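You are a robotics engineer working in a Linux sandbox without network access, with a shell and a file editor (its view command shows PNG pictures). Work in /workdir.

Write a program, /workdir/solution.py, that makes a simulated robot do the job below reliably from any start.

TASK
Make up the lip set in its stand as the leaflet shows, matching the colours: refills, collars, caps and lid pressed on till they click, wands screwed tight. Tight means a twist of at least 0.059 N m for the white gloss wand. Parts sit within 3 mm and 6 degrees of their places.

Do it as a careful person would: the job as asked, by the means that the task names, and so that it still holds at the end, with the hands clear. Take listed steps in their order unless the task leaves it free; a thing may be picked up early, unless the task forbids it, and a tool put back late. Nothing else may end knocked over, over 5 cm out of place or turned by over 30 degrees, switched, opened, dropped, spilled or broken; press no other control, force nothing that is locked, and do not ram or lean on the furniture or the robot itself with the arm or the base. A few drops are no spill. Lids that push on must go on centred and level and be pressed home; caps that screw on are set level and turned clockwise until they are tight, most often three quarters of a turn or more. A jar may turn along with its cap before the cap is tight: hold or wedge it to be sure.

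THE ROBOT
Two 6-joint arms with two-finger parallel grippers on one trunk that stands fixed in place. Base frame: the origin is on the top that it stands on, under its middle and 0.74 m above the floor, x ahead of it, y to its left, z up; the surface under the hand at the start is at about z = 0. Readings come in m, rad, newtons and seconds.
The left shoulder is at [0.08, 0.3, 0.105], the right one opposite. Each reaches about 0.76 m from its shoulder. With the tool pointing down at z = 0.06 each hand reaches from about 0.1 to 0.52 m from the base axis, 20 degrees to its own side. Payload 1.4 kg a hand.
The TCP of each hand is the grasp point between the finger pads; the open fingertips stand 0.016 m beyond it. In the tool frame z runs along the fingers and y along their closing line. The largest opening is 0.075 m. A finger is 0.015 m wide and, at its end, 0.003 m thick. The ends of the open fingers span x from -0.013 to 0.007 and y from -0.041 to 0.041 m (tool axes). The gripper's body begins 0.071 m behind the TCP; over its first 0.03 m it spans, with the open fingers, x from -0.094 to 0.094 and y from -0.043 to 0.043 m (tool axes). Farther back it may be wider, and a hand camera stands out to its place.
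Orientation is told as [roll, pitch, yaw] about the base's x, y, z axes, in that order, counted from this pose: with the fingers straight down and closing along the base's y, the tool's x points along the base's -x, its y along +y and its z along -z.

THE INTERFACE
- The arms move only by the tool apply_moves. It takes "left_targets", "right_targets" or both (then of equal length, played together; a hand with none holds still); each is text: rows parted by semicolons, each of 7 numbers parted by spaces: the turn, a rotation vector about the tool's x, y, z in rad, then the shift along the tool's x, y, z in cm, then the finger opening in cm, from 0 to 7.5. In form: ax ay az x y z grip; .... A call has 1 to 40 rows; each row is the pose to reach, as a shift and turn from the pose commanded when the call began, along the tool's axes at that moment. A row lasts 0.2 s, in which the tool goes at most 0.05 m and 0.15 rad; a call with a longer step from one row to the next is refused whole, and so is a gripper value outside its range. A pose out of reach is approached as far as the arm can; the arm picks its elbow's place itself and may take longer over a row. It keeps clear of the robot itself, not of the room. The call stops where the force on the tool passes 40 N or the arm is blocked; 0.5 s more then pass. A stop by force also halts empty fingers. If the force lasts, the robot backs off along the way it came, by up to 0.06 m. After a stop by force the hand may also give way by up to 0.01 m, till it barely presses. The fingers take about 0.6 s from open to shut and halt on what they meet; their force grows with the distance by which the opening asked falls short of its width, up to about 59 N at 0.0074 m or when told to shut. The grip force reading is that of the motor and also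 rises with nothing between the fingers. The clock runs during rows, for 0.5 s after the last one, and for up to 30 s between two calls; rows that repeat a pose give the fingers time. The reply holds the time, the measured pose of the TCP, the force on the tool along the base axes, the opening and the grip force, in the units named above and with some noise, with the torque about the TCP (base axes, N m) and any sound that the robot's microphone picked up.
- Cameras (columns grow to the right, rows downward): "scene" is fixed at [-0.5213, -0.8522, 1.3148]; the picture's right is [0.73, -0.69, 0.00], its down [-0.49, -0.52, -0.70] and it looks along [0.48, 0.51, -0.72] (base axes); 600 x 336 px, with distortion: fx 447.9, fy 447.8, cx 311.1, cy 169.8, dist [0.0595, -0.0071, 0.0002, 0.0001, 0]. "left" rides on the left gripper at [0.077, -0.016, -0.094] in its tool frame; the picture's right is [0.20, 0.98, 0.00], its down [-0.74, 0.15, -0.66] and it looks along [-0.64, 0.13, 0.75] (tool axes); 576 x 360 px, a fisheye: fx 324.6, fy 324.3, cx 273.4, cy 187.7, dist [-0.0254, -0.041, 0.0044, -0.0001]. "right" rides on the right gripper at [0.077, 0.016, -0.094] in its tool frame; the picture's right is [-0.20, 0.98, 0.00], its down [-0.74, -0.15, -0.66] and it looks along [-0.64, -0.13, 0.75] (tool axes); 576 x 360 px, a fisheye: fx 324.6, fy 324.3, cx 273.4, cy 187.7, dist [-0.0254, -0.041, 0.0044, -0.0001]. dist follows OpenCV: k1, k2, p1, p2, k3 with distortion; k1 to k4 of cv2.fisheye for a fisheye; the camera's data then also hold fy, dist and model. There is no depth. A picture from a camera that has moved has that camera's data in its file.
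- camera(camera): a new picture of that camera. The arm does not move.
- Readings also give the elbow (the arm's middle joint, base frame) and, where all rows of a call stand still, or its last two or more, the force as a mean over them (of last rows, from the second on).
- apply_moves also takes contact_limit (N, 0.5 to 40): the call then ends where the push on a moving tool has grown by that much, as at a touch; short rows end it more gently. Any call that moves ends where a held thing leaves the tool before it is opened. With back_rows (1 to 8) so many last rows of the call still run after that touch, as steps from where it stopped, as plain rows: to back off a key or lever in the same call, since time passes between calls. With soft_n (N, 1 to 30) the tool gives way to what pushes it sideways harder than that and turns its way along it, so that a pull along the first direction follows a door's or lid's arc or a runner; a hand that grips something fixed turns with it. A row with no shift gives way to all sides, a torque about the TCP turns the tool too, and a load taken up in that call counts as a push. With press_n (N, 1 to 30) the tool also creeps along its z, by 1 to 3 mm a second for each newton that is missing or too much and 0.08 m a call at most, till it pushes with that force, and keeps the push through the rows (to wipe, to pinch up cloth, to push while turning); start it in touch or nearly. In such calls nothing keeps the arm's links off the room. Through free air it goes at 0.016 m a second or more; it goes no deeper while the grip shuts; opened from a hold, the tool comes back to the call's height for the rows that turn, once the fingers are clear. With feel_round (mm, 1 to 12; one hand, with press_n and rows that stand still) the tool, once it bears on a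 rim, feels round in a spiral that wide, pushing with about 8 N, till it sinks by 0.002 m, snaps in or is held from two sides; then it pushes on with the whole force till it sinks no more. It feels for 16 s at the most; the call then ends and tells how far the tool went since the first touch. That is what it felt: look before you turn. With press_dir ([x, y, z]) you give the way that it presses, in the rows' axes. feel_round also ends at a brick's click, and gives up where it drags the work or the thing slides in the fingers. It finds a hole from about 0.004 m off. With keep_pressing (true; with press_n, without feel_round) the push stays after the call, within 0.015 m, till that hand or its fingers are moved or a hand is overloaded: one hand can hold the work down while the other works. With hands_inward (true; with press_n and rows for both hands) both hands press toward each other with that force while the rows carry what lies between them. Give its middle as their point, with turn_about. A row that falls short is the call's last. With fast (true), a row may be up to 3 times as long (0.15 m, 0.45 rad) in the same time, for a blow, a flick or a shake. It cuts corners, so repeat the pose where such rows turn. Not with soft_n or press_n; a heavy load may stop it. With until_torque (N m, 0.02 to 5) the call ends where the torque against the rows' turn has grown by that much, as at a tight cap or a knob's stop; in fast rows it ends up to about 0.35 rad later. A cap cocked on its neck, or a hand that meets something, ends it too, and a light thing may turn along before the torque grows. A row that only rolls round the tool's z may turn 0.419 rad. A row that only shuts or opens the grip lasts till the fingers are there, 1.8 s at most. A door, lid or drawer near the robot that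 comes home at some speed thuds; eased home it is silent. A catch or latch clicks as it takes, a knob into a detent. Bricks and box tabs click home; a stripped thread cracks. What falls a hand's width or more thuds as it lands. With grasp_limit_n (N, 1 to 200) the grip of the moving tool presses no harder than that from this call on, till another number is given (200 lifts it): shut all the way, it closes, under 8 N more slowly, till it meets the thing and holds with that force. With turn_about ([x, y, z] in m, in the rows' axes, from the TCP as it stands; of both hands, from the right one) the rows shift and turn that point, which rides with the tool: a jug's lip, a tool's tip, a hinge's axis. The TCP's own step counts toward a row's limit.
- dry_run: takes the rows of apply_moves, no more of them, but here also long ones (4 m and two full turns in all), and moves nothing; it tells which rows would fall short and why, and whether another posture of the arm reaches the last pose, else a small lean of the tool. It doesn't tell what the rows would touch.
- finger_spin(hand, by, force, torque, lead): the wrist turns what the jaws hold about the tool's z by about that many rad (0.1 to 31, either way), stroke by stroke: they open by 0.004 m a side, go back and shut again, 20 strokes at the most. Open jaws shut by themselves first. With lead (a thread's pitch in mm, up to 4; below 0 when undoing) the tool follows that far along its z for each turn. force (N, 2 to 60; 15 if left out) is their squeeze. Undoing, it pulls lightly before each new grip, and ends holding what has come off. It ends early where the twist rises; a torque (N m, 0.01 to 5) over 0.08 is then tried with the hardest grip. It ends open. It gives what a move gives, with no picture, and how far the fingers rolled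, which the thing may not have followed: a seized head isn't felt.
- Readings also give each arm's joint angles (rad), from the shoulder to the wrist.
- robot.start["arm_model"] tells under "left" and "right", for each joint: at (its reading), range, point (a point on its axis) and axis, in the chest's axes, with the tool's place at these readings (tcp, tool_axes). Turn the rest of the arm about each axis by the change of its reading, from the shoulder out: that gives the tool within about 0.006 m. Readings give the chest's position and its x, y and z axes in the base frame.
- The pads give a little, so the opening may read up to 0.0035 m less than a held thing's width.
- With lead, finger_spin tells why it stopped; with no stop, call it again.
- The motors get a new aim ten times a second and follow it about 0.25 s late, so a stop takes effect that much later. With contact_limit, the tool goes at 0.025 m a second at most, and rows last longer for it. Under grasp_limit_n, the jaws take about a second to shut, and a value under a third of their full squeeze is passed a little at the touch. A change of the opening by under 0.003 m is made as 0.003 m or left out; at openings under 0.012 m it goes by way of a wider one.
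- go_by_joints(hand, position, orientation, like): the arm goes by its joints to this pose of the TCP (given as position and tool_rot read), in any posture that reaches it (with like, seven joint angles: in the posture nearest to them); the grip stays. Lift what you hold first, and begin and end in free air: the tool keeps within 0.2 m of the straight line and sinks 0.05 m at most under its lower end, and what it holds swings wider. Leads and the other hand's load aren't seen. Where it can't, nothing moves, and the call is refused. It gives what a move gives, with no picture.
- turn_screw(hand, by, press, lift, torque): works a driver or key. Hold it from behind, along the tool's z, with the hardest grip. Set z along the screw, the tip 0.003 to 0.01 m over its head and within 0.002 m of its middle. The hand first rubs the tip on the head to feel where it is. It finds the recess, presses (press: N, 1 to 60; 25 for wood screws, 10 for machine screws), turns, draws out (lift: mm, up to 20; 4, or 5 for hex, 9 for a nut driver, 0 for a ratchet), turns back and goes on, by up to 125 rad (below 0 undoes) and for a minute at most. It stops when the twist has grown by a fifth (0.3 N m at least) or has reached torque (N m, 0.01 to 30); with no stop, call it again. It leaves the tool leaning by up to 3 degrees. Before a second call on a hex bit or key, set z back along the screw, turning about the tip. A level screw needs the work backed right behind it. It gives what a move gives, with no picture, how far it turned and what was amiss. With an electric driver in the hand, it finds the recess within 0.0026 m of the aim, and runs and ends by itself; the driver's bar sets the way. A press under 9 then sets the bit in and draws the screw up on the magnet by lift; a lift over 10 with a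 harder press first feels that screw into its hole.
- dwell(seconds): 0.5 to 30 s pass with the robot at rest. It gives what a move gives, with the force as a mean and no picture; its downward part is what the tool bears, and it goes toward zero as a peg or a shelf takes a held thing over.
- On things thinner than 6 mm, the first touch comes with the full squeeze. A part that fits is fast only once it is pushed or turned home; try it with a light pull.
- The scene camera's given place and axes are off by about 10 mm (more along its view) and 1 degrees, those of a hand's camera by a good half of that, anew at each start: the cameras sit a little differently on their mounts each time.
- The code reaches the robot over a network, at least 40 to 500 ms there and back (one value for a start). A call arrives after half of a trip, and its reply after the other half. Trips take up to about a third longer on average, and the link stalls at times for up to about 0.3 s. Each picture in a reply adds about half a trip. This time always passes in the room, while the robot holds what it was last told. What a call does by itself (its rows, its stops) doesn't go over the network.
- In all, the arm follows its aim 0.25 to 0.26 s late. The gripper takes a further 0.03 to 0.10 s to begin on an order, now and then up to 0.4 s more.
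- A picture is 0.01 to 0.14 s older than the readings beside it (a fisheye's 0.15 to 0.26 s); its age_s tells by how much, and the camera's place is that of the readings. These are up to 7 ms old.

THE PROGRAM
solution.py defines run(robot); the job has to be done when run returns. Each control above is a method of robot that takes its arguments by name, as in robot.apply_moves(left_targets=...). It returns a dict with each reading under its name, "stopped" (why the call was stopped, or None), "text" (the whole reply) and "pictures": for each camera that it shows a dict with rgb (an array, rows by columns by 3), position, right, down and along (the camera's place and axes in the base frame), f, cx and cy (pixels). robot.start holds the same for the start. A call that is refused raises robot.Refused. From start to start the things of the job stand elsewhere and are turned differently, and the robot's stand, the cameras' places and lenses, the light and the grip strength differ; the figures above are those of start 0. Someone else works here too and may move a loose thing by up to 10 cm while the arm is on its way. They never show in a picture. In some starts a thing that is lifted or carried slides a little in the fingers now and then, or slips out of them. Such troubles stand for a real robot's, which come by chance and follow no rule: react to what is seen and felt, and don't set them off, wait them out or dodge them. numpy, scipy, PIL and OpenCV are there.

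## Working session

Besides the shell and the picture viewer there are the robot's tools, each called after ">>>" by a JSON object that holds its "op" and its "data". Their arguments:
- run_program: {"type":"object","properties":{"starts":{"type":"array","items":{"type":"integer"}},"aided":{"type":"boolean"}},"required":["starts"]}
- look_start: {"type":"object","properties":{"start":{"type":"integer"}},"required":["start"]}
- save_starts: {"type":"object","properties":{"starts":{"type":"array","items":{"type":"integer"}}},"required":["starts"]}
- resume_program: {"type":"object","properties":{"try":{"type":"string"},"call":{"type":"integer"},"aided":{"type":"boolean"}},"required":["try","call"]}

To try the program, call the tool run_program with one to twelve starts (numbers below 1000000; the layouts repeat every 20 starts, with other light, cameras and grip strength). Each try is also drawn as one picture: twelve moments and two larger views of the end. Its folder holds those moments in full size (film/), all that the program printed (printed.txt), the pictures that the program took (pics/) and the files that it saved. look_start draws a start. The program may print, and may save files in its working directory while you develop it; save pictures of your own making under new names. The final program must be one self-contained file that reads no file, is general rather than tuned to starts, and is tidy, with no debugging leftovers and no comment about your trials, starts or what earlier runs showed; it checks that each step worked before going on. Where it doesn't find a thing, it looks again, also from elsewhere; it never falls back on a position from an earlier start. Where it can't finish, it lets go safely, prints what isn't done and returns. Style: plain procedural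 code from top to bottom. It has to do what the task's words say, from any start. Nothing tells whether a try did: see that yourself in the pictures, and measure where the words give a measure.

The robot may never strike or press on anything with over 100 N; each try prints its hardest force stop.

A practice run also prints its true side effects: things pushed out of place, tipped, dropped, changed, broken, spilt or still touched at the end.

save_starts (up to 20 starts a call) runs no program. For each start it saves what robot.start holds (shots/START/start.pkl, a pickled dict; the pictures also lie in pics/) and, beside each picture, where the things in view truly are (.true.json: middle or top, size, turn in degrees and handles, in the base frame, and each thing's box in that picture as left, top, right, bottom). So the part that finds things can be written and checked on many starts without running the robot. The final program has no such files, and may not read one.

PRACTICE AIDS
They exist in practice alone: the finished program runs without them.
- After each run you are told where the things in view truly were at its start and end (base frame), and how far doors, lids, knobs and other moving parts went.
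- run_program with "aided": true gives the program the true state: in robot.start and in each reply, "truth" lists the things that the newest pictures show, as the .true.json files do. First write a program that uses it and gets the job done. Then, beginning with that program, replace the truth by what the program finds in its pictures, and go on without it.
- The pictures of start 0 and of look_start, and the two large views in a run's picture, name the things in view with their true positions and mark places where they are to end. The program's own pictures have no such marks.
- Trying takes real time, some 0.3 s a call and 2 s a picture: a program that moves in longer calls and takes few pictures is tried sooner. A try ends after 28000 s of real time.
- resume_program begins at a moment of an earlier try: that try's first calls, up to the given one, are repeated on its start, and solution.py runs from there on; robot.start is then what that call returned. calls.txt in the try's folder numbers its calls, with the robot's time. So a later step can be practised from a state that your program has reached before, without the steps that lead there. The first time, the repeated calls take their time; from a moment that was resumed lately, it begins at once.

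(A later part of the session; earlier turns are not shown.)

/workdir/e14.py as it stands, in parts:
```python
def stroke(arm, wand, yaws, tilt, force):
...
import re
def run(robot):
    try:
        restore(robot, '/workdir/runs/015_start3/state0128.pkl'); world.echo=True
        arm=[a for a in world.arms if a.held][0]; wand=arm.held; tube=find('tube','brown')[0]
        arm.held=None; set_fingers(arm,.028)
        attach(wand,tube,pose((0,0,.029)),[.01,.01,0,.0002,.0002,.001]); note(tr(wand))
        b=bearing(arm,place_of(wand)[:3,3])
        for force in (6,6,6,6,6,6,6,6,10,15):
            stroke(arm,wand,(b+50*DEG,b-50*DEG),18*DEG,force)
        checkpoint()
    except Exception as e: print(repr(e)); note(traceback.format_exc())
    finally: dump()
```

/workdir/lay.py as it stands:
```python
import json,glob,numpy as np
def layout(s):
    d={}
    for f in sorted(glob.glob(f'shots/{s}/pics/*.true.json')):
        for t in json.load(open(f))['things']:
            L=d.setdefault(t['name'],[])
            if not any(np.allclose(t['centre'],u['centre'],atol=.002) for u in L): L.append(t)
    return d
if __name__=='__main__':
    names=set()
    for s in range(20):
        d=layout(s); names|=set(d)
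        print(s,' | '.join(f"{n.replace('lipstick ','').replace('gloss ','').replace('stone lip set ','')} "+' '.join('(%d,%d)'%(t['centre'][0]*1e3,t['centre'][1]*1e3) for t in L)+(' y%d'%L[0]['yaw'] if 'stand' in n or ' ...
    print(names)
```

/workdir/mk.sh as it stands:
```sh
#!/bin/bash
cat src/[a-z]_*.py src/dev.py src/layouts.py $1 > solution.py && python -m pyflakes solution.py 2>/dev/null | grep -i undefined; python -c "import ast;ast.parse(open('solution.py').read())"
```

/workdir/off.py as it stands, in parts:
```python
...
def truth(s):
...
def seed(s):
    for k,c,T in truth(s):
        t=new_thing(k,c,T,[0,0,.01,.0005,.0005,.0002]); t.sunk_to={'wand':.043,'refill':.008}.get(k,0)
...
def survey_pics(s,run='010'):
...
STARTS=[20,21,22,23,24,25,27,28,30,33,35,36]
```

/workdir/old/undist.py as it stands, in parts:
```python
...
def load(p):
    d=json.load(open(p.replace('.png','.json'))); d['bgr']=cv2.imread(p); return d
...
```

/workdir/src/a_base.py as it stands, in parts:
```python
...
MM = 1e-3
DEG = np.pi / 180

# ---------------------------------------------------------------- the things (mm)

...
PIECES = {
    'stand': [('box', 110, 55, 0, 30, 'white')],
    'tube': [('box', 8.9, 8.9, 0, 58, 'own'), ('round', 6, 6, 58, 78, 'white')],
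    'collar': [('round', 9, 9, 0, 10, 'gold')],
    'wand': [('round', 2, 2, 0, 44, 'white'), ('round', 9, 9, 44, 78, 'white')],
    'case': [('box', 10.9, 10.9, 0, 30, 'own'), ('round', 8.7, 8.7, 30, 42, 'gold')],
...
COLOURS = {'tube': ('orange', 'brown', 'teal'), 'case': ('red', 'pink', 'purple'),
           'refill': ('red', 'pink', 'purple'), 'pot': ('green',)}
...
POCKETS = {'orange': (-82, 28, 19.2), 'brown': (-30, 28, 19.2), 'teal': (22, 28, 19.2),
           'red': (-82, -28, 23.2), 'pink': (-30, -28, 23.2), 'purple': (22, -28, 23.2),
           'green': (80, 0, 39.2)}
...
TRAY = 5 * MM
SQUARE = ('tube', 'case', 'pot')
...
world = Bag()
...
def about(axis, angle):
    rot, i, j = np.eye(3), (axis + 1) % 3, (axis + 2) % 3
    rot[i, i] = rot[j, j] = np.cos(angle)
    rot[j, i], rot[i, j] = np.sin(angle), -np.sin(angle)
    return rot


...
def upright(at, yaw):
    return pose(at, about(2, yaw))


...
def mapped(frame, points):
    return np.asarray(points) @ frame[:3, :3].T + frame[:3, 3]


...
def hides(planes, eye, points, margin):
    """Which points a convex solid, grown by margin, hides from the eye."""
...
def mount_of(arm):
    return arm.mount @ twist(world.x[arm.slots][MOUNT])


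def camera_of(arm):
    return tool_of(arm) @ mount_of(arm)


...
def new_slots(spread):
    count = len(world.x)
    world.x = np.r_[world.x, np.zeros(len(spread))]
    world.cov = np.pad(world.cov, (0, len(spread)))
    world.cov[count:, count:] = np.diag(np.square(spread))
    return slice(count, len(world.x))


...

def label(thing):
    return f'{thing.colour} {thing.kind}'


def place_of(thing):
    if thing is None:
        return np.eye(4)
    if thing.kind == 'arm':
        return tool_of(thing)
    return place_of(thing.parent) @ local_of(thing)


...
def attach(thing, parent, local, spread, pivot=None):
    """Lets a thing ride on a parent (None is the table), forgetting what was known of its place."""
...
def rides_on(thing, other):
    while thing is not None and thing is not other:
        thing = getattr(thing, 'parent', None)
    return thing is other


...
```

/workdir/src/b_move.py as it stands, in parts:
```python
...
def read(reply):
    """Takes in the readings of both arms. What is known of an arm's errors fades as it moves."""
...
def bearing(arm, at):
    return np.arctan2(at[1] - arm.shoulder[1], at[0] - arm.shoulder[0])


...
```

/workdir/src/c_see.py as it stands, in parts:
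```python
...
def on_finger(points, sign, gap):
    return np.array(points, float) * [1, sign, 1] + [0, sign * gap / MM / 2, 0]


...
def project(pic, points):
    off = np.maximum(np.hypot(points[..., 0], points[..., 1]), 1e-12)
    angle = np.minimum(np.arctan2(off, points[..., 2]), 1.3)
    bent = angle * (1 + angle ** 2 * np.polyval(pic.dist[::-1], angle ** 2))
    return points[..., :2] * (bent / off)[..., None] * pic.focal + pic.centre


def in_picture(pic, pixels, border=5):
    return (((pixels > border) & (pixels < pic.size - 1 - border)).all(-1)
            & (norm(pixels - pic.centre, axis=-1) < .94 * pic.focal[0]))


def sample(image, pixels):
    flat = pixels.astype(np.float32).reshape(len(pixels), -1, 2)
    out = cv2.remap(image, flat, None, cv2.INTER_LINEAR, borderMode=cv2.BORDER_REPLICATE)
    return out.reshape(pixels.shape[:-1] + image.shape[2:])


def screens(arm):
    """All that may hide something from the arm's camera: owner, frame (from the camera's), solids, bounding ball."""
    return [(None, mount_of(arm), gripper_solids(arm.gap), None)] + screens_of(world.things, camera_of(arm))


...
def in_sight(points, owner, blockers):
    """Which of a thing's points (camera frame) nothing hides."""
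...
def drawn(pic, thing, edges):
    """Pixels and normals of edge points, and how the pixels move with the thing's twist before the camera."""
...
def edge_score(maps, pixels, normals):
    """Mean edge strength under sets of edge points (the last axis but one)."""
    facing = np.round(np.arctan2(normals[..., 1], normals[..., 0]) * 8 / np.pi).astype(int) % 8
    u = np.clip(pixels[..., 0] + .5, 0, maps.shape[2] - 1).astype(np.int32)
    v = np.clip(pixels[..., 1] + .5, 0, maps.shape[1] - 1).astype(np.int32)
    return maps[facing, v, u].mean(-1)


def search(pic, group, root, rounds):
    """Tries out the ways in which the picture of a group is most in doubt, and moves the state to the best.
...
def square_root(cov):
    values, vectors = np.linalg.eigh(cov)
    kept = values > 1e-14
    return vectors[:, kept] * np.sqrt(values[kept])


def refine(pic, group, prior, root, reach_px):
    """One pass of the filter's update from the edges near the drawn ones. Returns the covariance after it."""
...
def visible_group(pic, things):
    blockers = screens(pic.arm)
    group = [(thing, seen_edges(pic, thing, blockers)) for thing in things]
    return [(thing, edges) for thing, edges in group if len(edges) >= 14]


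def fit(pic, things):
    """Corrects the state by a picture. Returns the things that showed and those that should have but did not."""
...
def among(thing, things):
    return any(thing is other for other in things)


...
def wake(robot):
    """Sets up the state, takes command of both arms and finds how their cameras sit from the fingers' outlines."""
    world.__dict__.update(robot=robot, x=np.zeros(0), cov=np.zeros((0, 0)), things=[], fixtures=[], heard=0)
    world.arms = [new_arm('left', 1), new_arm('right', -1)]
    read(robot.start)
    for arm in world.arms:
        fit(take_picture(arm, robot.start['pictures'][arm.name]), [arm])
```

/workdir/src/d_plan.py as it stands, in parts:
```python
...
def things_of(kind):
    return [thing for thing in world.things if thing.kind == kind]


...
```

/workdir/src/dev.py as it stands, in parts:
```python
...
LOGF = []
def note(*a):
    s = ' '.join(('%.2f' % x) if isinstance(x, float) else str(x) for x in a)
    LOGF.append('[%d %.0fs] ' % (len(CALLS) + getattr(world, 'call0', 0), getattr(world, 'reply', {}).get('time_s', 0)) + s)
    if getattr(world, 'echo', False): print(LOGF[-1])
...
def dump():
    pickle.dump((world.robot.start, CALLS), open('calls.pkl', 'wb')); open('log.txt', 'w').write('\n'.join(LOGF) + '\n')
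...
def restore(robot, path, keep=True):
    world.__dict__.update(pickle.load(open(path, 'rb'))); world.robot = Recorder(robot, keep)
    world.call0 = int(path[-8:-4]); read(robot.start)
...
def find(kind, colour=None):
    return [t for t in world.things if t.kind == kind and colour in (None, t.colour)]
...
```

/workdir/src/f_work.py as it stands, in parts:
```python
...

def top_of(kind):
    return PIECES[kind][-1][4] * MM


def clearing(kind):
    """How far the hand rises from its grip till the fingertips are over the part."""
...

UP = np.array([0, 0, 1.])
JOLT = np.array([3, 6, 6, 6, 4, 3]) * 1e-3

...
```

>>> {"op": "resume_program", "data": {"try": "015_start3", "call": 128, "aided": true}}

```text
start 3: the program ran to its end; ended at 359 s after 84 calls; force stops 0; side effects: none; picture: runs/022_start3/film.png
truly, at the start (base frame, m): stone lip set stand middle [0.309, 0.024, 0.015], turned -10.0 degrees; red lipstick case middle [0.264, 0.196, 0.026], turned 93.0 degrees; pink lipstick case middle [0.258, 0.32, 0.026], turned 93.0 degrees; purple lipstick case middle [0.261, 0.258, 0.026], turned 93.0 degrees; orange gloss tube middle [0.338, -0.267, 0.044], turned 83.0 degrees; brown gloss tube middle [0.33, -0.329, 0.044], turned 83.0 degrees; teal gloss tube middle [0.346, -0.206, 0.044], turned 83.0 degrees; green balm pot middle [0.281, 0.378, 0.02], turned 93.0 degrees; red lipstick refill middle [0.331, 0.261, 0.029], turned 93.0 degrees; gold lipstick cap middle [0.398, 0.326, 0.032], turned 93.0 degrees; pink lipstick refill middle [0.334, 0.199, 0.029], turned 93.0 degrees; gold lipstick cap middle [0.401, 0.264, 0.032], turned 93.0 degrees; purple lipstick refill middle [0.328, 0.323, 0.029], turned 93.0 degrees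; gold lipstick cap middle [0.404, 0.202, 0.032], turned 93.0 degrees; gold gloss collar middle [0.277, -0.197, 0.01], turned 83.0 degrees; white gloss wand middle [0.417, -0.215, 0.05], turned 83.0 degrees
truly, at the end (base frame, m): stone lip set stand middle [0.309, 0.024, 0.015], turned -10.0 degrees; red lipstick case middle [0.264, 0.196, 0.026], turned 93.0 degrees; pink lipstick case middle [0.258, 0.32, 0.026], turned 93.0 degrees; purple lipstick case middle [0.261, 0.258, 0.026], turned 93.0 degrees; orange gloss tube middle [0.338, -0.267, 0.044], turned 83.0 degrees; brown gloss tube middle [0.284, 0.057, 0.045], turned 166.0 degrees; teal gloss tube middle [0.346, -0.206, 0.044], turned 83.0 degrees; green balm pot middle [0.281, 0.378, 0.02], turned 93.0 degrees; red lipstick refill middle [0.331, 0.261, 0.029], turned 93.0 degrees; gold lipstick cap middle [0.398, 0.326, 0.032], turned 93.0 degrees; pink lipstick refill middle [0.334, 0.199, 0.029], turned 93.0 degrees; gold lipstick cap middle [0.401, 0.264, 0.032], turned 93.0 degrees; purple lipstick refill middle [0.328, 0.323, 0.029], turned 93.0 degrees; gold lipstick cap middle [0.404, 0.202, 0.032], turned 93.0 degrees; gold gloss collar middle [0.284, 0.057, 0.069], turned 87.0 degrees; white gloss wand middle [0.284, 0.057, 0.069], turned 124.0 degrees
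09, 0.04, 0.08] tube(284,57,6 t0 y166) collar(284,57,64 t0 y87) wand(284,57,33 t0 y-167) None []
[164 268s] F 6 grip 6.50 lag [ 1.66  2.73 -4.02  1.27  2.87 24.09] M [-0.04, 0.09, 0.12] tube(284,57,6 t0 y167) collar(284,57,64 t0 y87) wand(284,57,33 t0 y144) None []
[165 270s] F 6 grip 6.50 lag [ 0.69  1.07  1.97 -6.32 -0.63 28.9 ] M [0.04, -0.02, 0.11] tube(284,57,6 t0 y166) collar(284,57,64 t0 y87) wand(284,57,32 t0 y95) None []
[174 286s] F 6 grip 9.80 lag [-0.31 -2.02 -1.98  3.56  2.37 26.5 ] M [-0.03, 0.04, 0.09] tube(284,57,6 t0 y167) collar(284,57,64 t0 y87) wand(284,57,32 t1 y46) None []
[175 288s] F 6 grip 9.60 lag [-0.12 -2.22  0.74 -1.07 -3.09 27.89] M [0.08, 0.05, 0.09] tube(284,57,6 t0 y166) collar(284,57,64 t0 y87) wand(284,57,32 t0 y-4) None []
[181 300s] F 6 grip 6.10 lag [-0.36  0.28 -6.28  6.73  7.05 27.79] M [-0.07, 0.07, 0.11] tube(284,57,6 t0 y167) collar(284,57,64 t0 y87) wand(284,57,31 t0 y-52) None []
[182 302s] F 6 grip 6.30 lag [ 1.04 -2.21  1.9  -3.4  -1.66 27.28] M [0.07, 0.02, 0.11] tube(284,57,6 t0 y166) collar(284,57,64 t0 y87) wand(284,57,31 t0 y-102) None []
[188 314s] F 6 grip 5.70 lag [ 0.15 -0.54 -3.45  5.93  5.11 26.08] M [-0.01, 0.05, 0.12] tube(284,57,6 t0 y167) collar(284,57,64 t0 y87) wand(284,57,31 t0 y-150) None []
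[189 316s] F 6 grip 6.50 lag [-0.95  3.86 -7.63  4.8   2.62 29.44] M [0.12, 0.02, 0.07] tube(284,57,6 t0 y167) collar(284,57,64 t0 y87) wand(284,57,31 t0 y160) None []
[195 328s] F 6 grip 6.90 lag [ 0.16  3.95 -8.93  6.73  8.76 32.46] M [-0.02, 0.09, 0.17] tube(284,57,6 t0 y166) collar(284,57,64 t0 y87) wand(284,57,30 t0 y129) None []
[196 330s] F 6 grip 6.80 lag [ -0.3   -2.74   6.04 -10.36   0.53  37.18] M [0.07, 0.02, 0.18] tube(284,57,6 t0 y166) collar(284,57,64 t0 y87) wand(284,57,30 t0 y124) None []
[202 341s] F 10 grip 10.80 lag [ 1.83  0.68 -8.65 16.12  7.4  37.99] M [-0.05, 0.11, 0.24] tube(284,57,6 t0 y166) collar(284,57,64 t0 y87) wand(284,57,30 t0 y124) None []
[203 343s] F 10 grip 10.40 lag [ 2.   -2.33 -0.75  0.32  5.1  38.13] M [0.11, 0.08, 0.23] tube(284,57,6 t0 y166) collar(284,57,64 t0 y87) wand(284,57,30 t0 y124) None []
[209 355s] F 15 grip 14.00 lag [  4.52   5.96 -11.58   4.46   4.13  43.1 ] M [0.0, 0.11, 0.26] tube(284,57,6 t0 y166) collar(284,57,64 t0 y86) wand(284,57,30 t0 y124) None []
[210 357s] F 15 grip 13.60 lag [-1.32 -0.82  2.03 -9.19  0.1  40.64] M [0.07, 0.03, 0.26] tube(284,57,6 t0 y166) collar(284,57,64 t0 y87) wand(284,57,30 t0 y124) None []
[212 359s] checkpoint 212
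```

```bash
cd /workdir && cut -c1-175 runs/022_start3/log.txt | head -9
```

```text
[129 204s] tube(284,57,6 t0 y170) collar(284,57,64 t0 y90) wand(284,57,35 t0 y127)
[137 218s] F 6 grip 6.00 lag [-0.25  6.61 -9.57 12.09  5.76 25.46] M [-0.07, 0.08, 0.1] tube(284,57,6 t1 y167) collar(285,57,64 t1 y88) wand(285,57,34 t1 y79) None []
[138 220s] F 6 grip 6.80 lag [ 2.26 -2.66  7.49 -4.55  1.92 25.94] M [0.09, 0.01, 0.11] tube(284,57,6 t0 y166) collar(284,57,64 t0 y87) wand(284,57,34 t0 y29) None []
[144 232s] F 6 grip 5.70 lag [  0.51   5.96 -10.62  11.14   4.62  27.12] M [-0.02, 0.03, 0.11] tube(284,57,6 t0 y167) collar(284,57,64 t0 y87) wand(285,57,34 t1 y-19) None []
[145 234s] F 6 grip 5.80 lag [ -1.1    9.03 -12.13   8.14   4.21  27.28] M [0.08, 0.04, 0.12] tube(284,57,6 t1 y167) collar(285,57,64 t1 y87) wand(285,57,34 t1 y-69) None []
[155 251s] F 6 grip 6.40 lag [ 0.69  1.06 -5.27  6.36  3.95 27.4 ] M [-0.07, 0.07, 0.14] tube(284,57,6 t0 y166) collar(284,57,64 t0 y87) wand(284,57,33 t0 y-117) None []
[156 254s] F 6 grip 5.80 lag [ 0.99  2.8  -4.41  2.33 -1.44 27.99] M [0.09, 0.04, 0.08] tube(284,57,6 t0 y166) collar(284,57,64 t0 y87) wand(284,57,33 t0 y-167) None []
[164 268s] F 6 grip 6.50 lag [ 1.66  2.73 -4.02  1.27  2.87 24.09] M [-0.04, 0.09, 0.12] tube(284,57,6 t0 y167) collar(284,57,64 t0 y87) wand(284,57,33 t0 y144) None []
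[165 270s] F 6 grip 6.50 lag [ 0.69  1.07  1.97 -6.32 -0.63 28.9 ] M [0.04, -0.02, 0.11] tube(284,57,6 t0 y166) collar(284,57,64 t0 y87) wand(284,57,32 t0 y95) None []
```

```bash
cd /workdir && python - <<'E'
s=open('e14.py').read()
s=s[:s.index('def run')]+'''def run(robot):
    try:
        restore(robot, '/workdir/runs/022_start3/state0212.pkl'); world.echo=True
        arm=world.arms[1]; tube=find('tube','brown')[0]; wand=[t for t in find('wand') if t.parent is tube][0]
        b=bearing(arm,place_of(wand)[:3,3])
        for force in (20,26,33,42,55):
            stroke(arm,wand,(b+30*DEG,b-30*DEG),18*DEG,force)
    except Exception as e: print(repr(e)); note(traceback.format_exc())
    finally: dump()
'''
open('e15.py','w').write(s)
E
./mk.sh e15.py
```

```text
(no output)
```

>>> {"op": "resume_program", "data": {"try": "022_start3", "call": 212, "aided": true}}

```text
start 3: the program ran to its end; ended at 413 s after 35 calls; force stops 0; side effects: none; picture: runs/023_start3/film.png
truly, at the start (base frame, m): stone lip set stand middle [0.309, 0.024, 0.015], turned -10.0 degrees; red lipstick case middle [0.264, 0.196, 0.026], turned 93.0 degrees; pink lipstick case middle [0.258, 0.32, 0.026], turned 93.0 degrees; purple lipstick case middle [0.261, 0.258, 0.026], turned 93.0 degrees; orange gloss tube middle [0.338, -0.267, 0.044], turned 83.0 degrees; brown gloss tube middle [0.33, -0.329, 0.044], turned 83.0 degrees; teal gloss tube middle [0.346, -0.206, 0.044], turned 83.0 degrees; green balm pot middle [0.281, 0.378, 0.02], turned 93.0 degrees; red lipstick refill middle [0.331, 0.261, 0.029], turned 93.0 degrees; gold lipstick cap middle [0.398, 0.326, 0.032], turned 93.0 degrees; pink lipstick refill middle [0.334, 0.199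, 0.029], turned 93.0 degrees; gold lipstick cap middle [0.401, 0.264, 0.032], turned 93.0 degrees; purple lipstick refill middle [0.328, 0.323, 0.029], turned 93.0 degrees; gold lipstick cap middle [0.404, 0.202, 0.032], turned 93.0 degrees; gold gloss collar middle [0.277, -0.197, 0.01], turned 83.0 degrees; white gloss wand middle [0.417, -0.215, 0.05], turned 83.0 degrees
truly, at the end (base frame, m): stone lip set stand middle [0.309, 0.024, 0.015], turned -10.0 degrees; red lipstick case middle [0.264, 0.196, 0.026], turned 93.0 degrees; pink lipstick case middle [0.258, 0.32, 0.026], turned 93.0 degrees; purple lipstick case middle [0.261, 0.258, 0.026], turned 93.0 degrees; orange gloss tube middle [0.338, -0.267, 0.044], turned 83.0 degrees; brown gloss tube middle [0.284, 0.057, 0.045], turned 167.0 degrees; teal gloss tube middle [0.346, -0.206, 0.044], turned 83.0 degrees; green balm pot middle [0.281, 0.378, 0.02], turned 93.0 degrees; red lipstick refill middle [0.331, 0.261, 0.029], turned 93.0 degrees; gold lipstick cap middle [0.398, 0.326, 0.032], turned 93.0 degrees; pink lipstick refill middle [0.334, 0.199, 0.029], turned 93.0 degrees; gold lipstick cap middle [0.401, 0.264, 0.032], turned 93.0 degrees; purple lipstick refill middle [0.328, 0.323, 0.029], turned 93.0 degrees; gold lipstick cap middle [0.404, 0.202, 0.032], turned 93.0 degrees; gold gloss collar middle [0.284, 0.057, 0.069], turned 87.0 degrees; white gloss wand middle [0.284, 0.057, 0.069], turned 125.0 degrees
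[216 367s] F 20 grip 19.90 lag [ 3.38  2.06 -5.21 -2.2   8.4  46.05] M [0.07, 0.05, 0.37] tube(284,57,6 t0 y166) collar(284,57,64 t0 y86) wand(284,57,30 t0 y123) None []
[217 369s] F 20 grip 19.30 lag [  1.68  -3.15   5.28 -17.12   0.42  45.91] M [0.1, 0.03, 0.29] tube(284,57,6 t0 y166) collar(284,57,64 t0 y86) wand(284,57,30 t0 y123) None []
[223 378s] F 26 grip 24.00 lag [  2.16   5.48 -10.01   0.91  10.93  53.68] M [-0.02, 0.06, 0.35] tube(284,57,6 t0 y166) collar(284,57,64 t0 y86) wand(284,57,30 t0 y123) None []
[224 379s] F 26 grip 24.30 lag [  0.5   -3.15   4.73 -18.44  -0.8   38.52] M [0.06, 0.04, 0.33] tube(284,57,6 t0 y166) collar(284,57,64 t0 y86) wand(284,57,30 t0 y123) None []
[230 388s] F 33 grip 28.40 lag [ 5.18  0.43 -5.22 -2.18  6.67 60.92] M [-0.05, 0.09, 0.47] tube(284,57,6 t0 y165) collar(284,57,64 t0 y86) wand(284,57,30 t0 y123) None []
[231 390s] F 33 grip 28.70 lag [  0.49  -0.68  -1.74 -12.62   0.56  54.17] M [0.09, 0.03, 0.38] tube(284,57,6 t0 y166) collar(284,57,64 t0 y86) wand(284,57,30 t0 y123) None []
[237 398s] F 42 grip 35.60 lag [ 4.76  2.73 -3.68 -3.75  8.71 65.46] M [0.0, 0.1, 0.5] tube(284,57,6 t0 y165) collar(284,57,64 t0 y86) wand(284,57,30 t1 y123) None []
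[238 400s] F 42 grip 35.90 lag [  0.11   3.3   -1.3  -13.66   5.77  62.07] M [0.04, 0.08, 0.43] tube(284,57,6 t0 y165) collar(284,57,64 t0 y86) wand(284,57,30 t1 y123) None []
[244 409s] F 55 grip 51.80 lag [ 5.38  2.91 -5.97 -0.07 14.24 83.38] M [-0.03, 0.1, 0.67] tube(284,57,6 t0 y165) collar(284,57,64 t0 y86) wand(284,57,30 t1 y122) None []
[245 411s] F 55 grip 52.60 lag [  3.08   0.76   0.39 -11.06   7.96  74.59] M [0.14, 0.08, 0.61] tube(284,57,6 t1 y165) collar(284,57,64 t1 y86) wand(284,57,30 t1 y123) None []
```

```bash
cd /workdir && cat > t8.py <<'E'
exec(open('off.py').read())
ims=[]
for s in (20,27,35):
    row=[]
    for i,pic in enumerate(survey_pics(s)):
        if i in (1,2,5,8,9,12): row.append(cv2.resize(pic.rgb[::-1,::-1,::-1].astype(np.uint8),None,fx=.7,fy=.7,interpolation=cv2.INTER_AREA))
    ims+= [np.hstack(row[:3]),np.hstack(row[3:])]
cv2.imwrite('v/a.png',np.vstack(ims))
E
python t8.py; python - <<'E'
import pickle
d=pickle.load(open('/workdir/svy.pkl','rb')); print(type(d), len(d)); k=list(d)[0] if isinstance(d,dict) else 0; print(k,type(d[k]), [type(x) for x in d[k]][:5] if hasattr(d[k],'__len__') else d[k])
E
```

```text
<class 'dict'> 12
20 <class 'list'> [<class 'tuple'>, <class 'tuple'>, <class 'tuple'>, <class 'tuple'>, <class 'tuple'>]
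```

View /workdir/v/a.png

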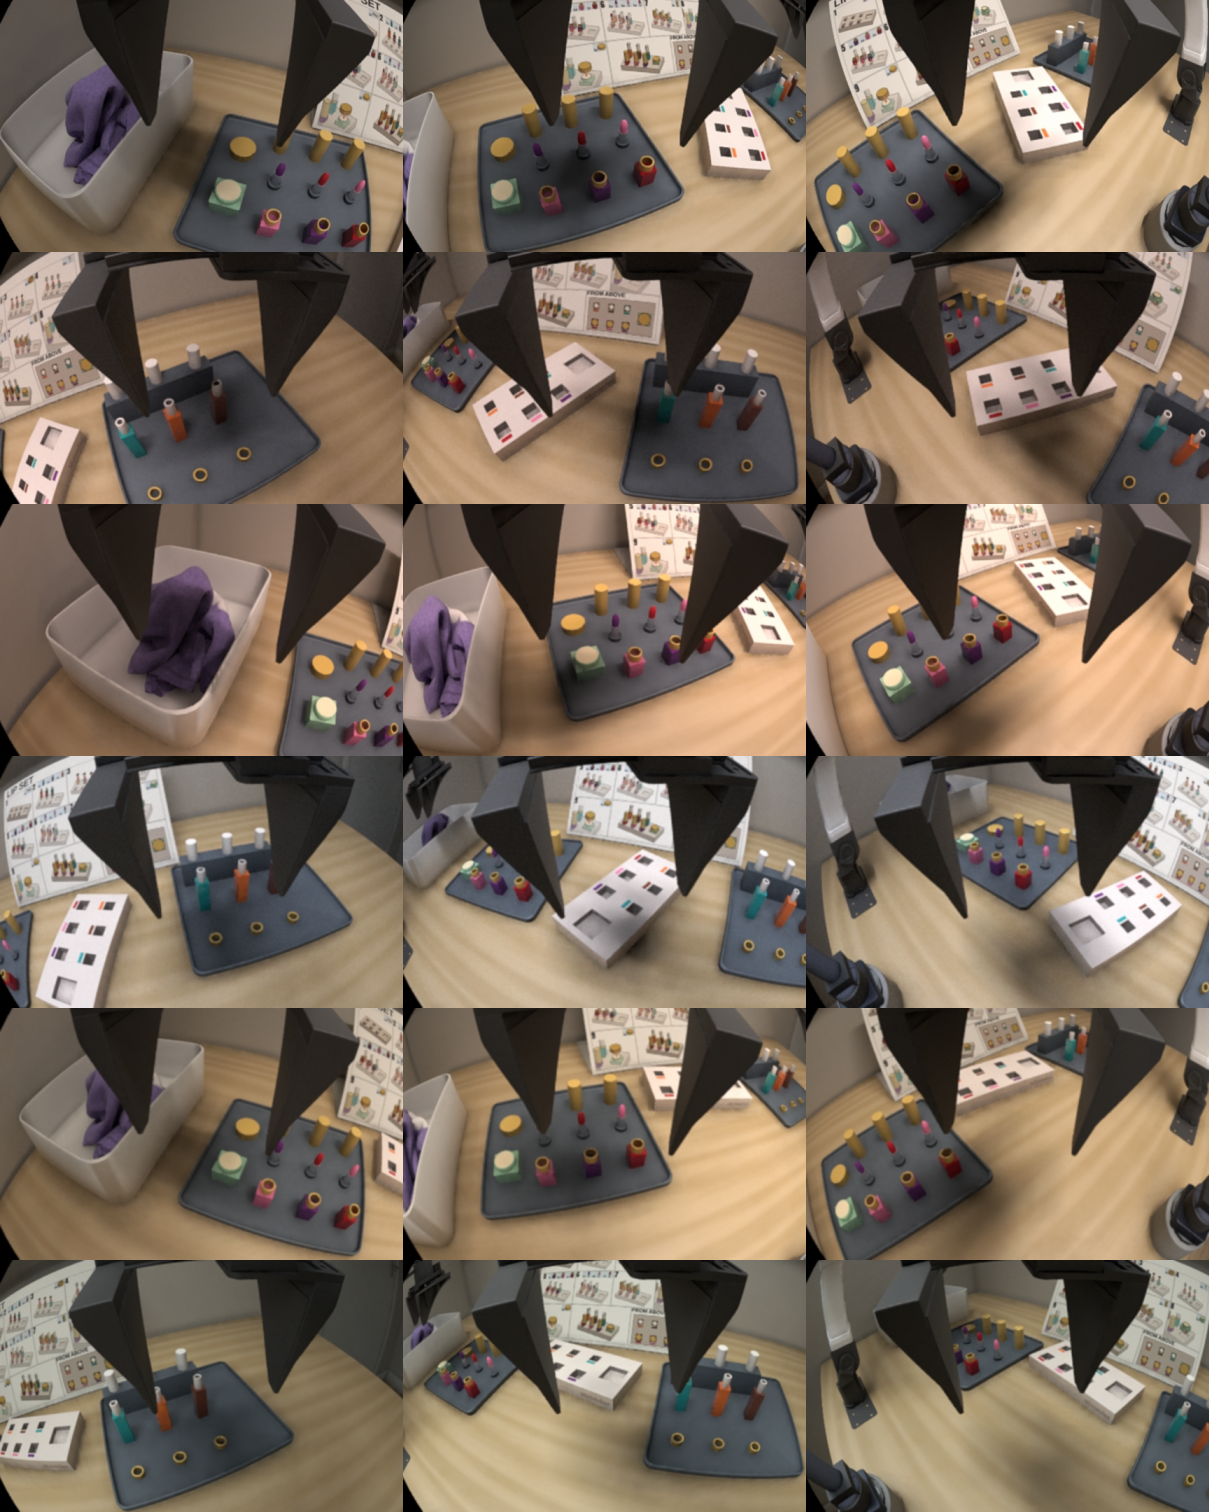

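```bash
cd /workdir && cat > src/e_find.py <<'E'


# ---------------------------------------------------------------- finding things

# Colours as the logarithms of red over green and of blue over green.
TONES = {'gold': (.2, -.5), 'white': (0, 0), 'grey': (0, .03), 'green': (-.2, -.2), 'pink': (.6, .23), 'purple': (.53, .6),
         'red': (1.15, .16), 'orange': (.65, -.5), 'brown': (.43, -.13), 'teal': (-.8, -.02)}


def tones_of(pic):
    logs = np.log(pic.rgb + 8)
    return np.dstack([logs[..., 0] - logs[..., 1], logs[..., 2] - logs[..., 1], logs[..., 1] - np.log(pic.rgb[..., 1].mean() + 8)])


def face_points(kind):
    """Points on the side of each piece that faces the x axis, with the piece's colour."""
    out = []
    for form, a, b, foot, top, colour in PIECES[kind]:
        for share in (.2, .5, .8):
            radius, z = a + (b - a) * share * (form == 'round'), foot + (top - foot) * share
            out += [(np.array([radius * np.cos(t), radius * np.sin(t), z]) * MM, colour) for t in (-.6, 0, .6) if radius > 2.5]
    return np.array([point for point, _ in out]), [colour for _, colour in out]
E
cat > t8.py <<'E'
exec(open('off.py').read())
import collections
D=collections.defaultdict(list); CAM={}
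for s in STARTS:
    gen=survey_pics(s); seed(s); CAM[s]=[]
    for i,pic in enumerate(gen):
        fit(pic,world.things); T=tones_of(pic); cam=camera_of(pic.arm); bl=screens(pic.arm); CAM[s].append(cam)
        f=mapped(inv(mount_of(pic.arm)),np.vstack([on_finger([[5.5,6,z] for z in np.arange(-50,-20,2.)],sg,pic.arm.gap) for sg in (-1,1)])*MM)
        px=project(pic,f); fr=sample(pic.rgb,px[:,None])[:,0].mean(0); D['finger',s,pic.arm.name].append(np.log(fr[[0,2]]/fr[1]))
        for t in world.things:
            if t.kind=='stand':
                for name,P in (('stand',[(-56,0,30),(-4,0,30),(45,0,30),(80,40,30)]),('wood',[(0,100,0),(0,-100,0),(-150,0,0),(150,0,0)])):
                    p=mapped(inv(cam)@place_of(t),np.array(P)*MM); px=project(pic,p); ok=in_picture(pic,px)&in_sight(p,t,bl)
                    if ok.sum()>1: D[name,s,pic.arm.name].append(np.median(sample(T,px[ok][:,None])[:,0],0))
                continue
            pts,cols=face_points(t.kind); fr=place_of(t); e=cam[:2,3]-fr[:2,3]
            if norm(e)>.35: continue
            p=mapped(inv(cam)@upright(fr[:3,3],np.arctan2(e[1],e[0])),pts); px=project(pic,p)
            ok=in_picture(pic,px)&in_sight(p,None,[b for b in bl if b[0] is not t])&(pts[:,2]>t.sunk_to)
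            for c in set(cols):
                m=ok&(np.array(cols)==c)
                if m.sum()>4: D[t.kind+' '+(t.colour if c=='own' else c),s,pic.arm.name].append(np.median(sample(T,px[m][:,None])[:,0],0))
            if t.kind=='collar' or t.kind=='lid':
                p=mapped(inv(cam)@fr,[(.03,0,0)]); px=project(pic,p)
                if in_picture(pic,px).all() and in_sight(p,None,bl).all(): D['tray',s,pic.arm.name].append(sample(T,px[:,None])[0,0])
pickle.dump((dict(D),CAM),open('tones.pkl','wb'))
M={k:np.median(v,0) for k,v in D.items()}
for name in sorted({k[0] for k in M}):
    ks=[k for k in M if k[0]==name]; A=np.array([M[k] for k in ks])
    row='%-14s %s sd %s'%(name,A.mean(0),A.std(0))
    for ref in ('finger','stand','wood'):
        B=np.array([M[k][:2]-M[ref,k[1],k[2]][:2] for k in ks if (ref,k[1],k[2]) in M]); row+='  -%s %s'%(ref[0],B.std(0))
    print(row)
E
time python t8.py
```

```text
cap gold       [ 0.2  -0.52 -0.24] sd [0.04 0.03 0.03]  -f [0.02 0.03]  -s [0.04 0.02]  -w [0.02 0.04]
case gold      [ 0.32 -0.49 -0.31] sd [0.05 0.05 0.06]  -f [0.05 0.05]  -s [0.05 0.04]  -w [0.04 0.05]
case pink      [ 0.56  0.23 -0.67] sd [0.06 0.03 0.12]  -f [0.05 0.04]  -s [0.06 0.02]  -w [0.06 0.04]
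case purple    [ 0.46  0.55 -1.26] sd [0.08 0.07 0.13]  -f [0.08 0.08]  -s [0.08 0.07]  -w [0.07 0.09]
case red       [ 0.99  0.14 -1.4 ] sd [0.15 0.04 0.17]  -f [0.14 0.05]  -s [0.14 0.03]  -w [0.14 0.06]
collar gold    [ 0.15 -0.41 -0.42] sd [0.03 0.05 0.08]  -f [0.03 0.07]  -s [0.02 0.05]  -w [0.03 0.06]
finger         [ 0.11 -0.15] sd [0.06 0.06]  -f [0. 0.]  -s [0.05 0.05]  -w [0.04 0.06]
lid gold       [ 0.19 -0.49 -0.46] sd [0.04 0.05 0.06]  -f [0.02 0.03]  -s [0.04 0.03]  -w [0.03 0.05]
pot green      [-0.21 -0.2   0.06] sd [0.04 0.03 0.06]  -f [0.02 0.03]  -s [0.05 0.02]  -w [0.03 0.04]
refill grey    [-0.03  0.06 -0.37] sd [0.04 0.03 0.08]  -f [0.02 0.03]  -s [0.03 0.01]  -w [0.02 0.03]
refill pink    [ 0.61  0.24 -0.29] sd [0.04 0.03 0.09]  -f [0.03 0.03]  -s [0.03 0.02]  -w [0.03 0.04]
refill purple  [ 0.63  0.69 -1.08] sd [0.05 0.03 0.11]  -f [0.02 0.05]  -s [0.04 0.03]  -w [0.03 0.06]
refill red     [ 1.32  0.18 -1.26] sd [0.08 0.03 0.08]  -f [0.06 0.04]  -s [0.07 0.02]  -w [0.06 0.04]
stand          [ 0.05 -0.04  0.68] sd [0.03 0.03 0.06]  -f [0.05 0.05]  -s [0. 0.]  -w [0.04 0.04]
tray           [-0.05  0.05 -0.28] sd [0.04 0.03 0.1 ]  -f [0.03 0.04]  -s [0.03 0.01]  -w [0.03 0.04]
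tube brown     [ 0.4  -0.11 -0.94] sd [0.04 0.04 0.07]  -f [0.03 0.04]  -s [0.04 0.03]  -w [0.05 0.05]
tube orange    [ 0.64 -0.48 -0.57] sd [0.04 0.05 0.08]  -f [0.03 0.06]  -s [0.03 0.05]  -w [0.03 0.05]
tube teal      [-0.86 -0.01 -0.3 ] sd [0.1  0.03 0.06]  -f [0.1  0.05]  -s [0.09 0.02]  -w [0.09 0.04]
tube white     [ 0.07 -0.06  0.13] sd [0.04 0.03 0.07]  -f [0.02 0.04]  -s [0.02 0.01]  -w [0.03 0.04]
wand white     [ 0.04 -0.05  0.19] sd [0.03 0.03 0.04]  -f [0.02 0.05]  -s [0.01 0.01]  -w [0.02 0.04]
wood           [ 0.13 -0.23  0.3 ] sd [0.04 0.05 0.16]  -f [0.04 0.06]  -s [0.04 0.04]  -w [0. 0.]
real	0m24.600s
user	0m48.577s
sys	0m0.324s
```

```bash
cd /workdir && cat > src/e_find.py <<'E'


# ---------------------------------------------------------------- finding things

# Colours as logarithms: red over green, blue over green, and green over the picture's mean.
TONES = {'gold': (.22, -.48, -.35), 'white': (.05, -.05, .25), 'grey': (-.03, .06, -.35), 'green': (-.21, -.2, .06),
         'pink': (.59, .23, -.5), 'purple': (.54, .6, -1.15), 'red': (1.15, .16, -1.3), 'orange': (.64, -.48, -.57),
         'brown': (.4, -.11, -.94), 'teal': (-.86, 0, -.3), 'stone': (.05, -.04, .7), 'wood': (.13, -.25, .2)}
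# Parts that wait in a holder: the height of their foot over the tray, and how much of them it hides.
RACKED = {'wand': (.006, .043), 'refill': (0, .008)}


def likeness(pic, colour):
    logs = np.log(pic.rgb + 8)
    tones = np.dstack([logs[..., 0] - logs[..., 1], logs[..., 2] - logs[..., 1], logs[..., 1] - np.log(pic.rgb[..., 1].mean() + 8)])
    spread = (.11 + .12 * abs(TONES[colour][0]), .11, .4)
    return np.exp(-(((tones - TONES[colour]) / spread) ** 2).sum(2) / 2).astype(np.float32)


def rays_of(pic, pixels):
    flat = (pixels - pic.centre) / pic.focal
    off, angles = np.maximum(norm(flat, axis=-1, keepdims=True), 1e-9), np.linspace(0, 1.3, 131)
    angle = np.interp(off, angles * (1 + angles ** 2 * np.polyval(pic.dist[::-1], angles ** 2)), angles)
    return np.concatenate([flat / off * np.sin(angle), np.cos(angle)], -1)


def unexplained(pic):
    """A map of the pixels that show neither the fingers nor a known thing."""
    pixels = np.stack(np.meshgrid(np.arange(1, pic.size[0], 3), np.arange(1, pic.size[1], 3)), -1)
    free = in_sight(rays_of(pic, pixels).reshape(-1, 3), None, screens(pic.arm)).reshape(pixels.shape[:2])
    free = cv2.erode((free & in_picture(pic, pixels, 1)).astype(np.float32), np.ones((2, 2)))
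    return cv2.resize(free, tuple(pic.size), interpolation=cv2.INTER_NEAREST)


def table_grid(step):
    return np.stack(np.meshgrid(np.arange(.06, .58, step), np.arange(-.62, .56, step), indexing='ij'), -1)


def stand_guesses(pic, free):
    """The places where the picture, seen from above, best matches the stand's top with its pockets."""
    step, grid = .004, table_grid(.004)
    pixels = project(pic, mapped(inv(camera_of(pic.arm)), np.dstack([grid, np.full(grid.shape[:2], top_of('stand'))])))
    bright = sample((2 * np.sqrt(likeness(pic, 'stone')) - 1) * free, pixels) * in_picture(pic, pixels)
    around = np.stack(np.meshgrid(*[np.arange(-36, 37) * step / MM] * 2, indexing='ij'), -1)
    guesses = []
    for yaw in np.arange(0, 360, 6) * DEG:
        own = around @ about(2, yaw)[:2, :2]
        beyond = (abs(own) - PIECES['stand'][0][1:3]).max(2)
        template = np.where(beyond < 0, 1., -1. * (beyond < 24))
        for x, y, width in POCKETS.values():
            template[abs(own - (x, y)).max(2) < width / 2] = -2.
        match = cv2.filter2D(bright.astype(np.float32), -1, (template / abs(template).sum()).astype(np.float32))
        guesses.append((match.max(), upright((*grid.reshape(-1, 2)[match.argmax()], 0), yaw)))
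    score, best = max(guesses, key=lambda guess: guess[0])
    return score, [best, best @ upright((0, 0, 0), np.pi)]


def colour_points(thing):
    """By colour, points on the side of a part that faces along x, and points just beside it."""
    out = {}
    for form, a, b, foot, top, colour in PIECES[thing.kind]:
        if colour != 'grey' and top * MM > RACKED.get(thing.kind, (0, 0))[1] + .002:
            on, beside = out.setdefault(thing.colour if colour == 'own' else colour, ([], []))
            for share in (.2, .5, .8):
                radius, z = a + (b - a) * share * (form == 'round'), foot + (top - foot) * share
                on += [(radius * np.cos(turn), radius * np.sin(turn), z) for turn in (-.7, 0, .7)]
                beside += [(0, side * (radius * (1.4 if form == 'box' else 1) + 3.5), z) for side in (-1, 1)]
            if foot == 0:
                beside += [(1.4 * a + 4, y * a, 0) for y in (-.5, .5)]
    radius = PIECES[thing.kind][-1][2]
    if thing.kind in ('collar', 'cap', 'lid', 'wand'):
        on += [(radius * .85 * np.cos(turn), radius * .85 * np.sin(turn), top) for turn in np.arange(8) * np.pi / 4]
    beside += [(-radius - 4, y * radius, top + 1) for y in (-.5, .5)]
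    return {colour: [np.array(points) * MM for points in both] for colour, both in out.items()}


def colour_match(pic, thing, feet, maps, free):
    """How well the colours on and beside a part that stood at each of these points match the picture."""
    camera = camera_of(pic.arm)
    toward = (camera[:3, 3] - feet) * (1, 1, 0)
    toward /= norm(toward, axis=1, keepdims=True)
    axes = np.stack([toward, np.cross(UP, toward), np.broadcast_to(UP, toward.shape)], 1)
    shares = []
    for colour, both in colour_points(thing).items():
        on, beside = (project(pic, mapped(inv(camera), feet[:, None] + points @ axes)) for points in both)
        shown = np.maximum(sample(free, on).sum(1), .8 * on.shape[1])
        shares.append(sample(maps[colour], on).sum(1) / shown - .8 * sample(maps[colour], beside).mean(1))
    return np.mean(shares[:1] + shares, 0)


def part_guesses(pic, thing, maps, free):
    """The points on the table where the colours best match the part, with how well they do."""
    grid, camera = table_grid(.003), camera_of(pic.arm)
    feet = np.dstack([grid, np.full(grid.shape[:2], TRAY + RACKED.get(thing.kind, (0, 0))[0])])
    colour, (on, _) = next(iter(colour_points(thing).items()))
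    middles = project(pic, mapped(inv(camera), feet + on[:, 2].mean() * UP))
    likely = (sample(cv2.dilate(maps[colour], np.ones((7, 7))), middles) > .3) & in_picture(pic, middles, 10)
    likely &= norm(grid - camera[:2, 3], axis=2) < .36
    if thing.home is not None:
        likely &= norm(grid - thing.last_seen, axis=2) < .2
    score = np.zeros(likely.shape, np.float32)
    if likely.any():
        score[likely] = colour_match(pic, thing, feet[likely], maps, free)
    peaks = (score > .3) & (score == cv2.dilate(score, np.ones((11, 11))))
    return list(zip(score[peaks], feet[peaks]))


def admit(pic, thing, places, doubt):
    """Fits a lost thing to the picture's edges near the best of some places, and keeps it there if they bear it out."""
    before, trials = (world.x.copy(), world.cov.copy()), []
    riders = [t for t in world.lost if rides_on(t, thing)]
    world.things += riders
    nearby = np.zeros((len(world.x), 5))
    nearby[thing.slots][:5] = np.diag(doubt)
    for place in places:
        attach(thing, None, place, [0, 0, .3, .05, .05, .0005])
        group = visible_group(pic, [thing])
        if group:
            search(pic, group, nearby, 3)
            trials.append((edge_score(pic.sharp, *drawn(pic, *group[0])[:2]), place, world.x.copy()))
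    thing.support = 0
    if trials:
        _, thing.local, world.x = max(trials, key=lambda trial: trial[0])
        prior, root = world.x.copy(), square_root(world.cov)
        prior[thing.slots] = 0
        for reach_px in (3, 2, 2, 1.5):
            group = visible_group(pic, [thing])
            if group:
                world.cov = refine(pic, group, prior, root, reach_px)
    if thing.support < ENOUGH.get(thing.kind, .5):
        world.x, world.cov = before
        del world.things[-len(riders):]
        return False
    world.lost = [t for t in world.lost if not among(t, riders)]
    thing.sightings = 1
    return True


ENOUGH = {'tube': .35, 'stand': .55}


def discover(pic):
    """Looks through a picture for the things whose places are not known."""
    for stand in [t for t in world.lost if t.kind == 'stand']:
        score, places = stand_guesses(pic, unexplained(pic))
        if score > .35:
            ok = admit(pic, stand, places, [.03, .03, .04, .004, .004])
            note('stand', float(score), ok, float(stand.support))
    parts = [t for t in world.lost if t.kind != 'stand' and t.parent is None]
    if not parts:
        return
    free, seen_from = unexplained(pic), camera_of(pic.arm)
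    maps = {colour: likeness(pic, colour) * free for colour in TONES}
    guesses = [(*guess, name) for name, t in {label(t): t for t in parts}.items() for guess in part_guesses(pic, t, maps, free)]
    for score, foot, name in sorted(guesses, key=lambda guess: -guess[0]):
        thing = next((t for t in world.lost if label(t) == name and t.parent is None), None)
        camera, middle = camera_of(pic.arm), foot + top_of(name.split()[1]) / 2 * UP
        ray = mapped(camera @ inv(seen_from), middle) - camera[:3, 3]
        foot = foot - middle + camera[:3, 3] + ray * (middle[2] - camera[2, 3]) / ray[2]
        if thing is None or colour_match(pic, thing, foot[None], maps, free)[0] < .7 * score:
            continue
        thing.sunk_to = RACKED.get(thing.kind, (0, 0))[1]
        yaws = np.arange(3 if thing.kind in SQUARE else 1) * np.pi / 6
        ok = admit(pic, thing, [upright(foot, yaw) for yaw in yaws], [.02, .02, .1 * (thing.kind in SQUARE), .002, .002])
        note(name, float(score), foot, ok, float(thing.support))
        if ok:
            free = unexplained(pic)
            maps = {colour: each * free for colour, each in maps.items()}


def list_things():
    for kind in PIECES:
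        for colour in COLOURS.get(kind, [PIECES[kind][0][5]] * (1 if kind in ('stand', 'lid') else 3)):
            thing = Bag(kind=kind, colour=colour, slots=new_slots(np.zeros(6)), parent=None, local=np.eye(4),
                        done=False, sunk_to=0., support=0., home=None)
            world.lost.append(thing)
E
python - <<'E'
p='/workdir/src/f_work.py'; s=open(p).read()
s=s.replace("UP = np.array([0, 0, 1.])\n","").replace('''def top_of(kind):
    return PIECES[kind][-1][4] * MM


''','')
open(p,'w').write(s)
p='/workdir/src/a_base.py'; s=open(p).read()
s=s.replace("DEG = np.pi / 180\n","DEG = np.pi / 180\nUP = np.array([0, 0, 1.])\n").replace('''def label(thing):''','''def top_of(kind):
    return PIECES[kind][-1][4] * MM


def label(thing):''')
open(p,'w').write(s)
p='/workdir/src/c_see.py'; s=open(p).read()
s=s.replace("things=[], fixtures=[]","things=[], lost=[], fixtures=[]")
open(p,'w').write(s)
E
cat > t9.py <<'E'
exec(open('off.py').read())
CAM=pickle.load(open('tones.pkl','rb'))[1]
ROWS=[]
_admit=admit
for s in [int(a) for a in sys.argv[1:]] or STARTS:
    T=truth(s); gen=survey_pics(s); list_things(); base=pickle.dumps({k:v for k,v in world.__dict__.items() if k not in('robot','reply')})
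    for i,pic in enumerate(gen):
        if i%7 not in (1,2,5): continue
        sv=(world.x.copy(),world.cov.copy(),list(world.lost)); LOGF.clear(); t0=time.time()
        discover(pic); dt=time.time()-t0
        corr=CAM[s][i]@inv(camera_of(pic.arm)); good=0; bad=[]
        for t in world.things:
            c=camera_of(pic.arm); p=mapped(place_of(t),(0,0,top_of(t.kind)/2)); ray=mapped(corr,p)-CAM[s][i][:3,3]; q=CAM[s][i][:3,3]+ray*(p[2]-CAM[s][i][2,3])/ray[2]
            d=min(norm(P[:2,3]-q[:2]) for k,cc,P in T if k==t.kind and (k=='stand' or cc==t.colour))
            if d<.01: good+=1
            else: bad.append((label(t),round(d*1e3),round(t.support,2)))
        print(s,i,'found',good,'stand' if things_of('stand') else '', 'BAD' if bad else '',bad,'%.1fs'%dt,'rej',[(l.split('] ',1)[1]) for l in LOGF if 'False' in l][:3])
        world.x,world.cov,world.lost=sv; world.things=[]
E
python t9.py 20 27 35 | cut -c1-260
```

```text
20 1 found 5  BAD [('pink refill', 144, np.float32(0.55)), ('white wand', 468, np.float32(0.56)), ('white wand', 440, np.float32(0.51))] 1.2s rej ['gold collar 0.77 [0.42 0.28 0.01] False 0.48', 'gold collar 0.74 [0.43 0.15 0.01] False 0.46', 'gold collar 0.73
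20 2 found 10 stand BAD [('white wand', 427, np.float32(0.5)), ('white wand', 411, np.float32(0.52)), ('white wand', 428, np.float32(0.52))] 1.2s rej ['gold collar 0.72 [0.42 0.15 0.01] False 0.36', 'gold collar 0.70 [0.41 0.28 0.01] False 0.43', 'gold collar 
20 5 found 9 stand BAD [('gold collar', 536, np.float32(0.52)), ('white wand', 242, np.float32(0.56)), ('white wand', 440, np.float32(0.51)), ('white wand', 434, np.float32(0.53))] 1.2s rej ['gold collar 0.79 [0.41 0.21 0.01] False 0.45', 'gold collar 0.78 [0.
20 8 found 7   [] 0.8s rej []
20 9 found 9 stand BAD [('white wand', 91, np.float32(0.62)), ('red refill', 136, np.float32(0.64))] 0.9s rej []
20 12 found 5 stand BAD [('white wand', 71, np.float32(0.58)), ('white wand', 116, np.float32(0.56))] 0.7s rej ['white wand 0.48 [ 0.38 -0.29  0.01] False 0.30', 'red refill 0.48 [0.26 0.11 0.01] False 0.46']
27 1 found 2  BAD [('pink refill', 162, np.float32(0.57)), ('white wand', 491, np.float32(0.59)), ('white wand', 542, np.float32(0.57)), ('white wand', 565, np.float32(0.55)), ('gold lid', 82, np.float32(0.56))] 0.9s rej ['gold collar 0.63 [0.45 0.09 0.01] Fal
27 2 found 7 stand BAD [('gold collar', 525, np.float32(0.54)), ('red refill', 103, np.float32(0.62))] 1.2s rej ['white wand 0.66 [0.26 0.42 0.01] False 0.25', 'gold collar 0.65 [0.46 0.09 0.01] False 0.32', 'white wand 0.63 [0.32 0.46 0.01] False 0.33']
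27 5 found 8 stand BAD [('gold collar', 425, np.float32(0.66))] 1.0s rej ['red refill 0.74 [0.3  0.03 0.01] False 0.38', 'gold collar 0.67 [0.47 0.15 0.01] False 0.36', 'purple refill 0.48 [0.31 0.08 0.01] False 0.41']
27 8 found 5  BAD [('white wand', 141, np.float32(0.73))] 0.7s rej ['white wand 0.59 [ 0.45 -0.31  0.01] False 0.24', 'white wand 0.52 [ 0.51 -0.31  0.01] False 0.38', 'gold collar 0.31 [ 0.33 -0.42  0.01] False 0.49']
27 9 found 6  BAD [('white wand', 227, np.float32(0.54))] 1.0s rej ['white wand 0.49 [ 0.32 -0.2   0.01] False 0.34', 'white wand 0.46 [ 0.45 -0.29  0.01] False 0.38', 'white wand 0.46 [ 0.26 -0.11  0.01] False 0.31']
27 12 found 4 stand BAD [('white wand', 161, np.float32(0.54))] 0.8s rej ['white wand 0.56 [ 0.46 -0.23  0.01] False 0.40', 'white wand 0.53 [ 0.46 -0.26  0.01] False 0.39', 'white wand 0.48 [ 0.45 -0.16  0.01] False 0.46']
35 1 found 9   [] 1.2s rej ['gold collar 0.68 [0.49 0.21 0.01] False 0.35', 'gold collar 0.56 [0.41 0.16 0.01] False 0.40', 'purple refill 0.52 [0.27 0.22 0.01] False 0.37']
35 2 found 6  BAD [('gold collar', 455, np.float32(0.69)), ('white wand', 408, np.float32(0.5))] 0.9s rej ['red refill 0.62 [0.27 0.15 0.01] False 0.38', 'gold collar 0.60 [0.43 0.2  0.01] False 0.36', 'gold cap 0.52 [0.41 0.15 0.01] False 0.50']
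35 5 found 7  BAD [('gold collar', 459, np.float32(0.69)), ('white wand', 392, np.float32(0.6))] 0.9s rej ['gold collar 0.74 [0.47 0.24 0.01] False 0.47', 'gold collar 0.61 [0.4  0.2  0.01] False 0.35', 'gold cap 0.49 [0.39 0.15 0.01] False 0.39']
35 8 found 6  BAD [('white wand', 45, np.float32(0.5)), ('white wand', 31, np.float32(0.59))] 0.8s rej ['white wand 0.55 [ 0.52 -0.21  0.01] False 0.41', 'white wand 0.53 [ 0.48 -0.17  0.01] False 0.45', 'white wand 0.41 [ 0.34 -0.06  0.01] False 0.41']
35 9 found 8  BAD [('red refill', 140, np.float32(0.55))] 1.0s rej ['white wand 0.64 [ 0.5  -0.19  0.01] False 0.45', 'white wand 0.60 [ 0.48 -0.19  0.01] False 0.32', 'white wand 0.52 [ 0.35 -0.06  0.01] False 0.42']
35 12 found 5  BAD [('white wand', 159, np.float32(0.54)), ('white wand', 82, np.float32(0.58)), ('red refill', 131, np.float32(0.6)), ('white wand', 227, np.float32(0.54))] 0.9s rej ['white wand 0.47 [ 0.48 -0.18  0.01] False 0.43', 'white wand 0.45 [ 0.36 -0
```

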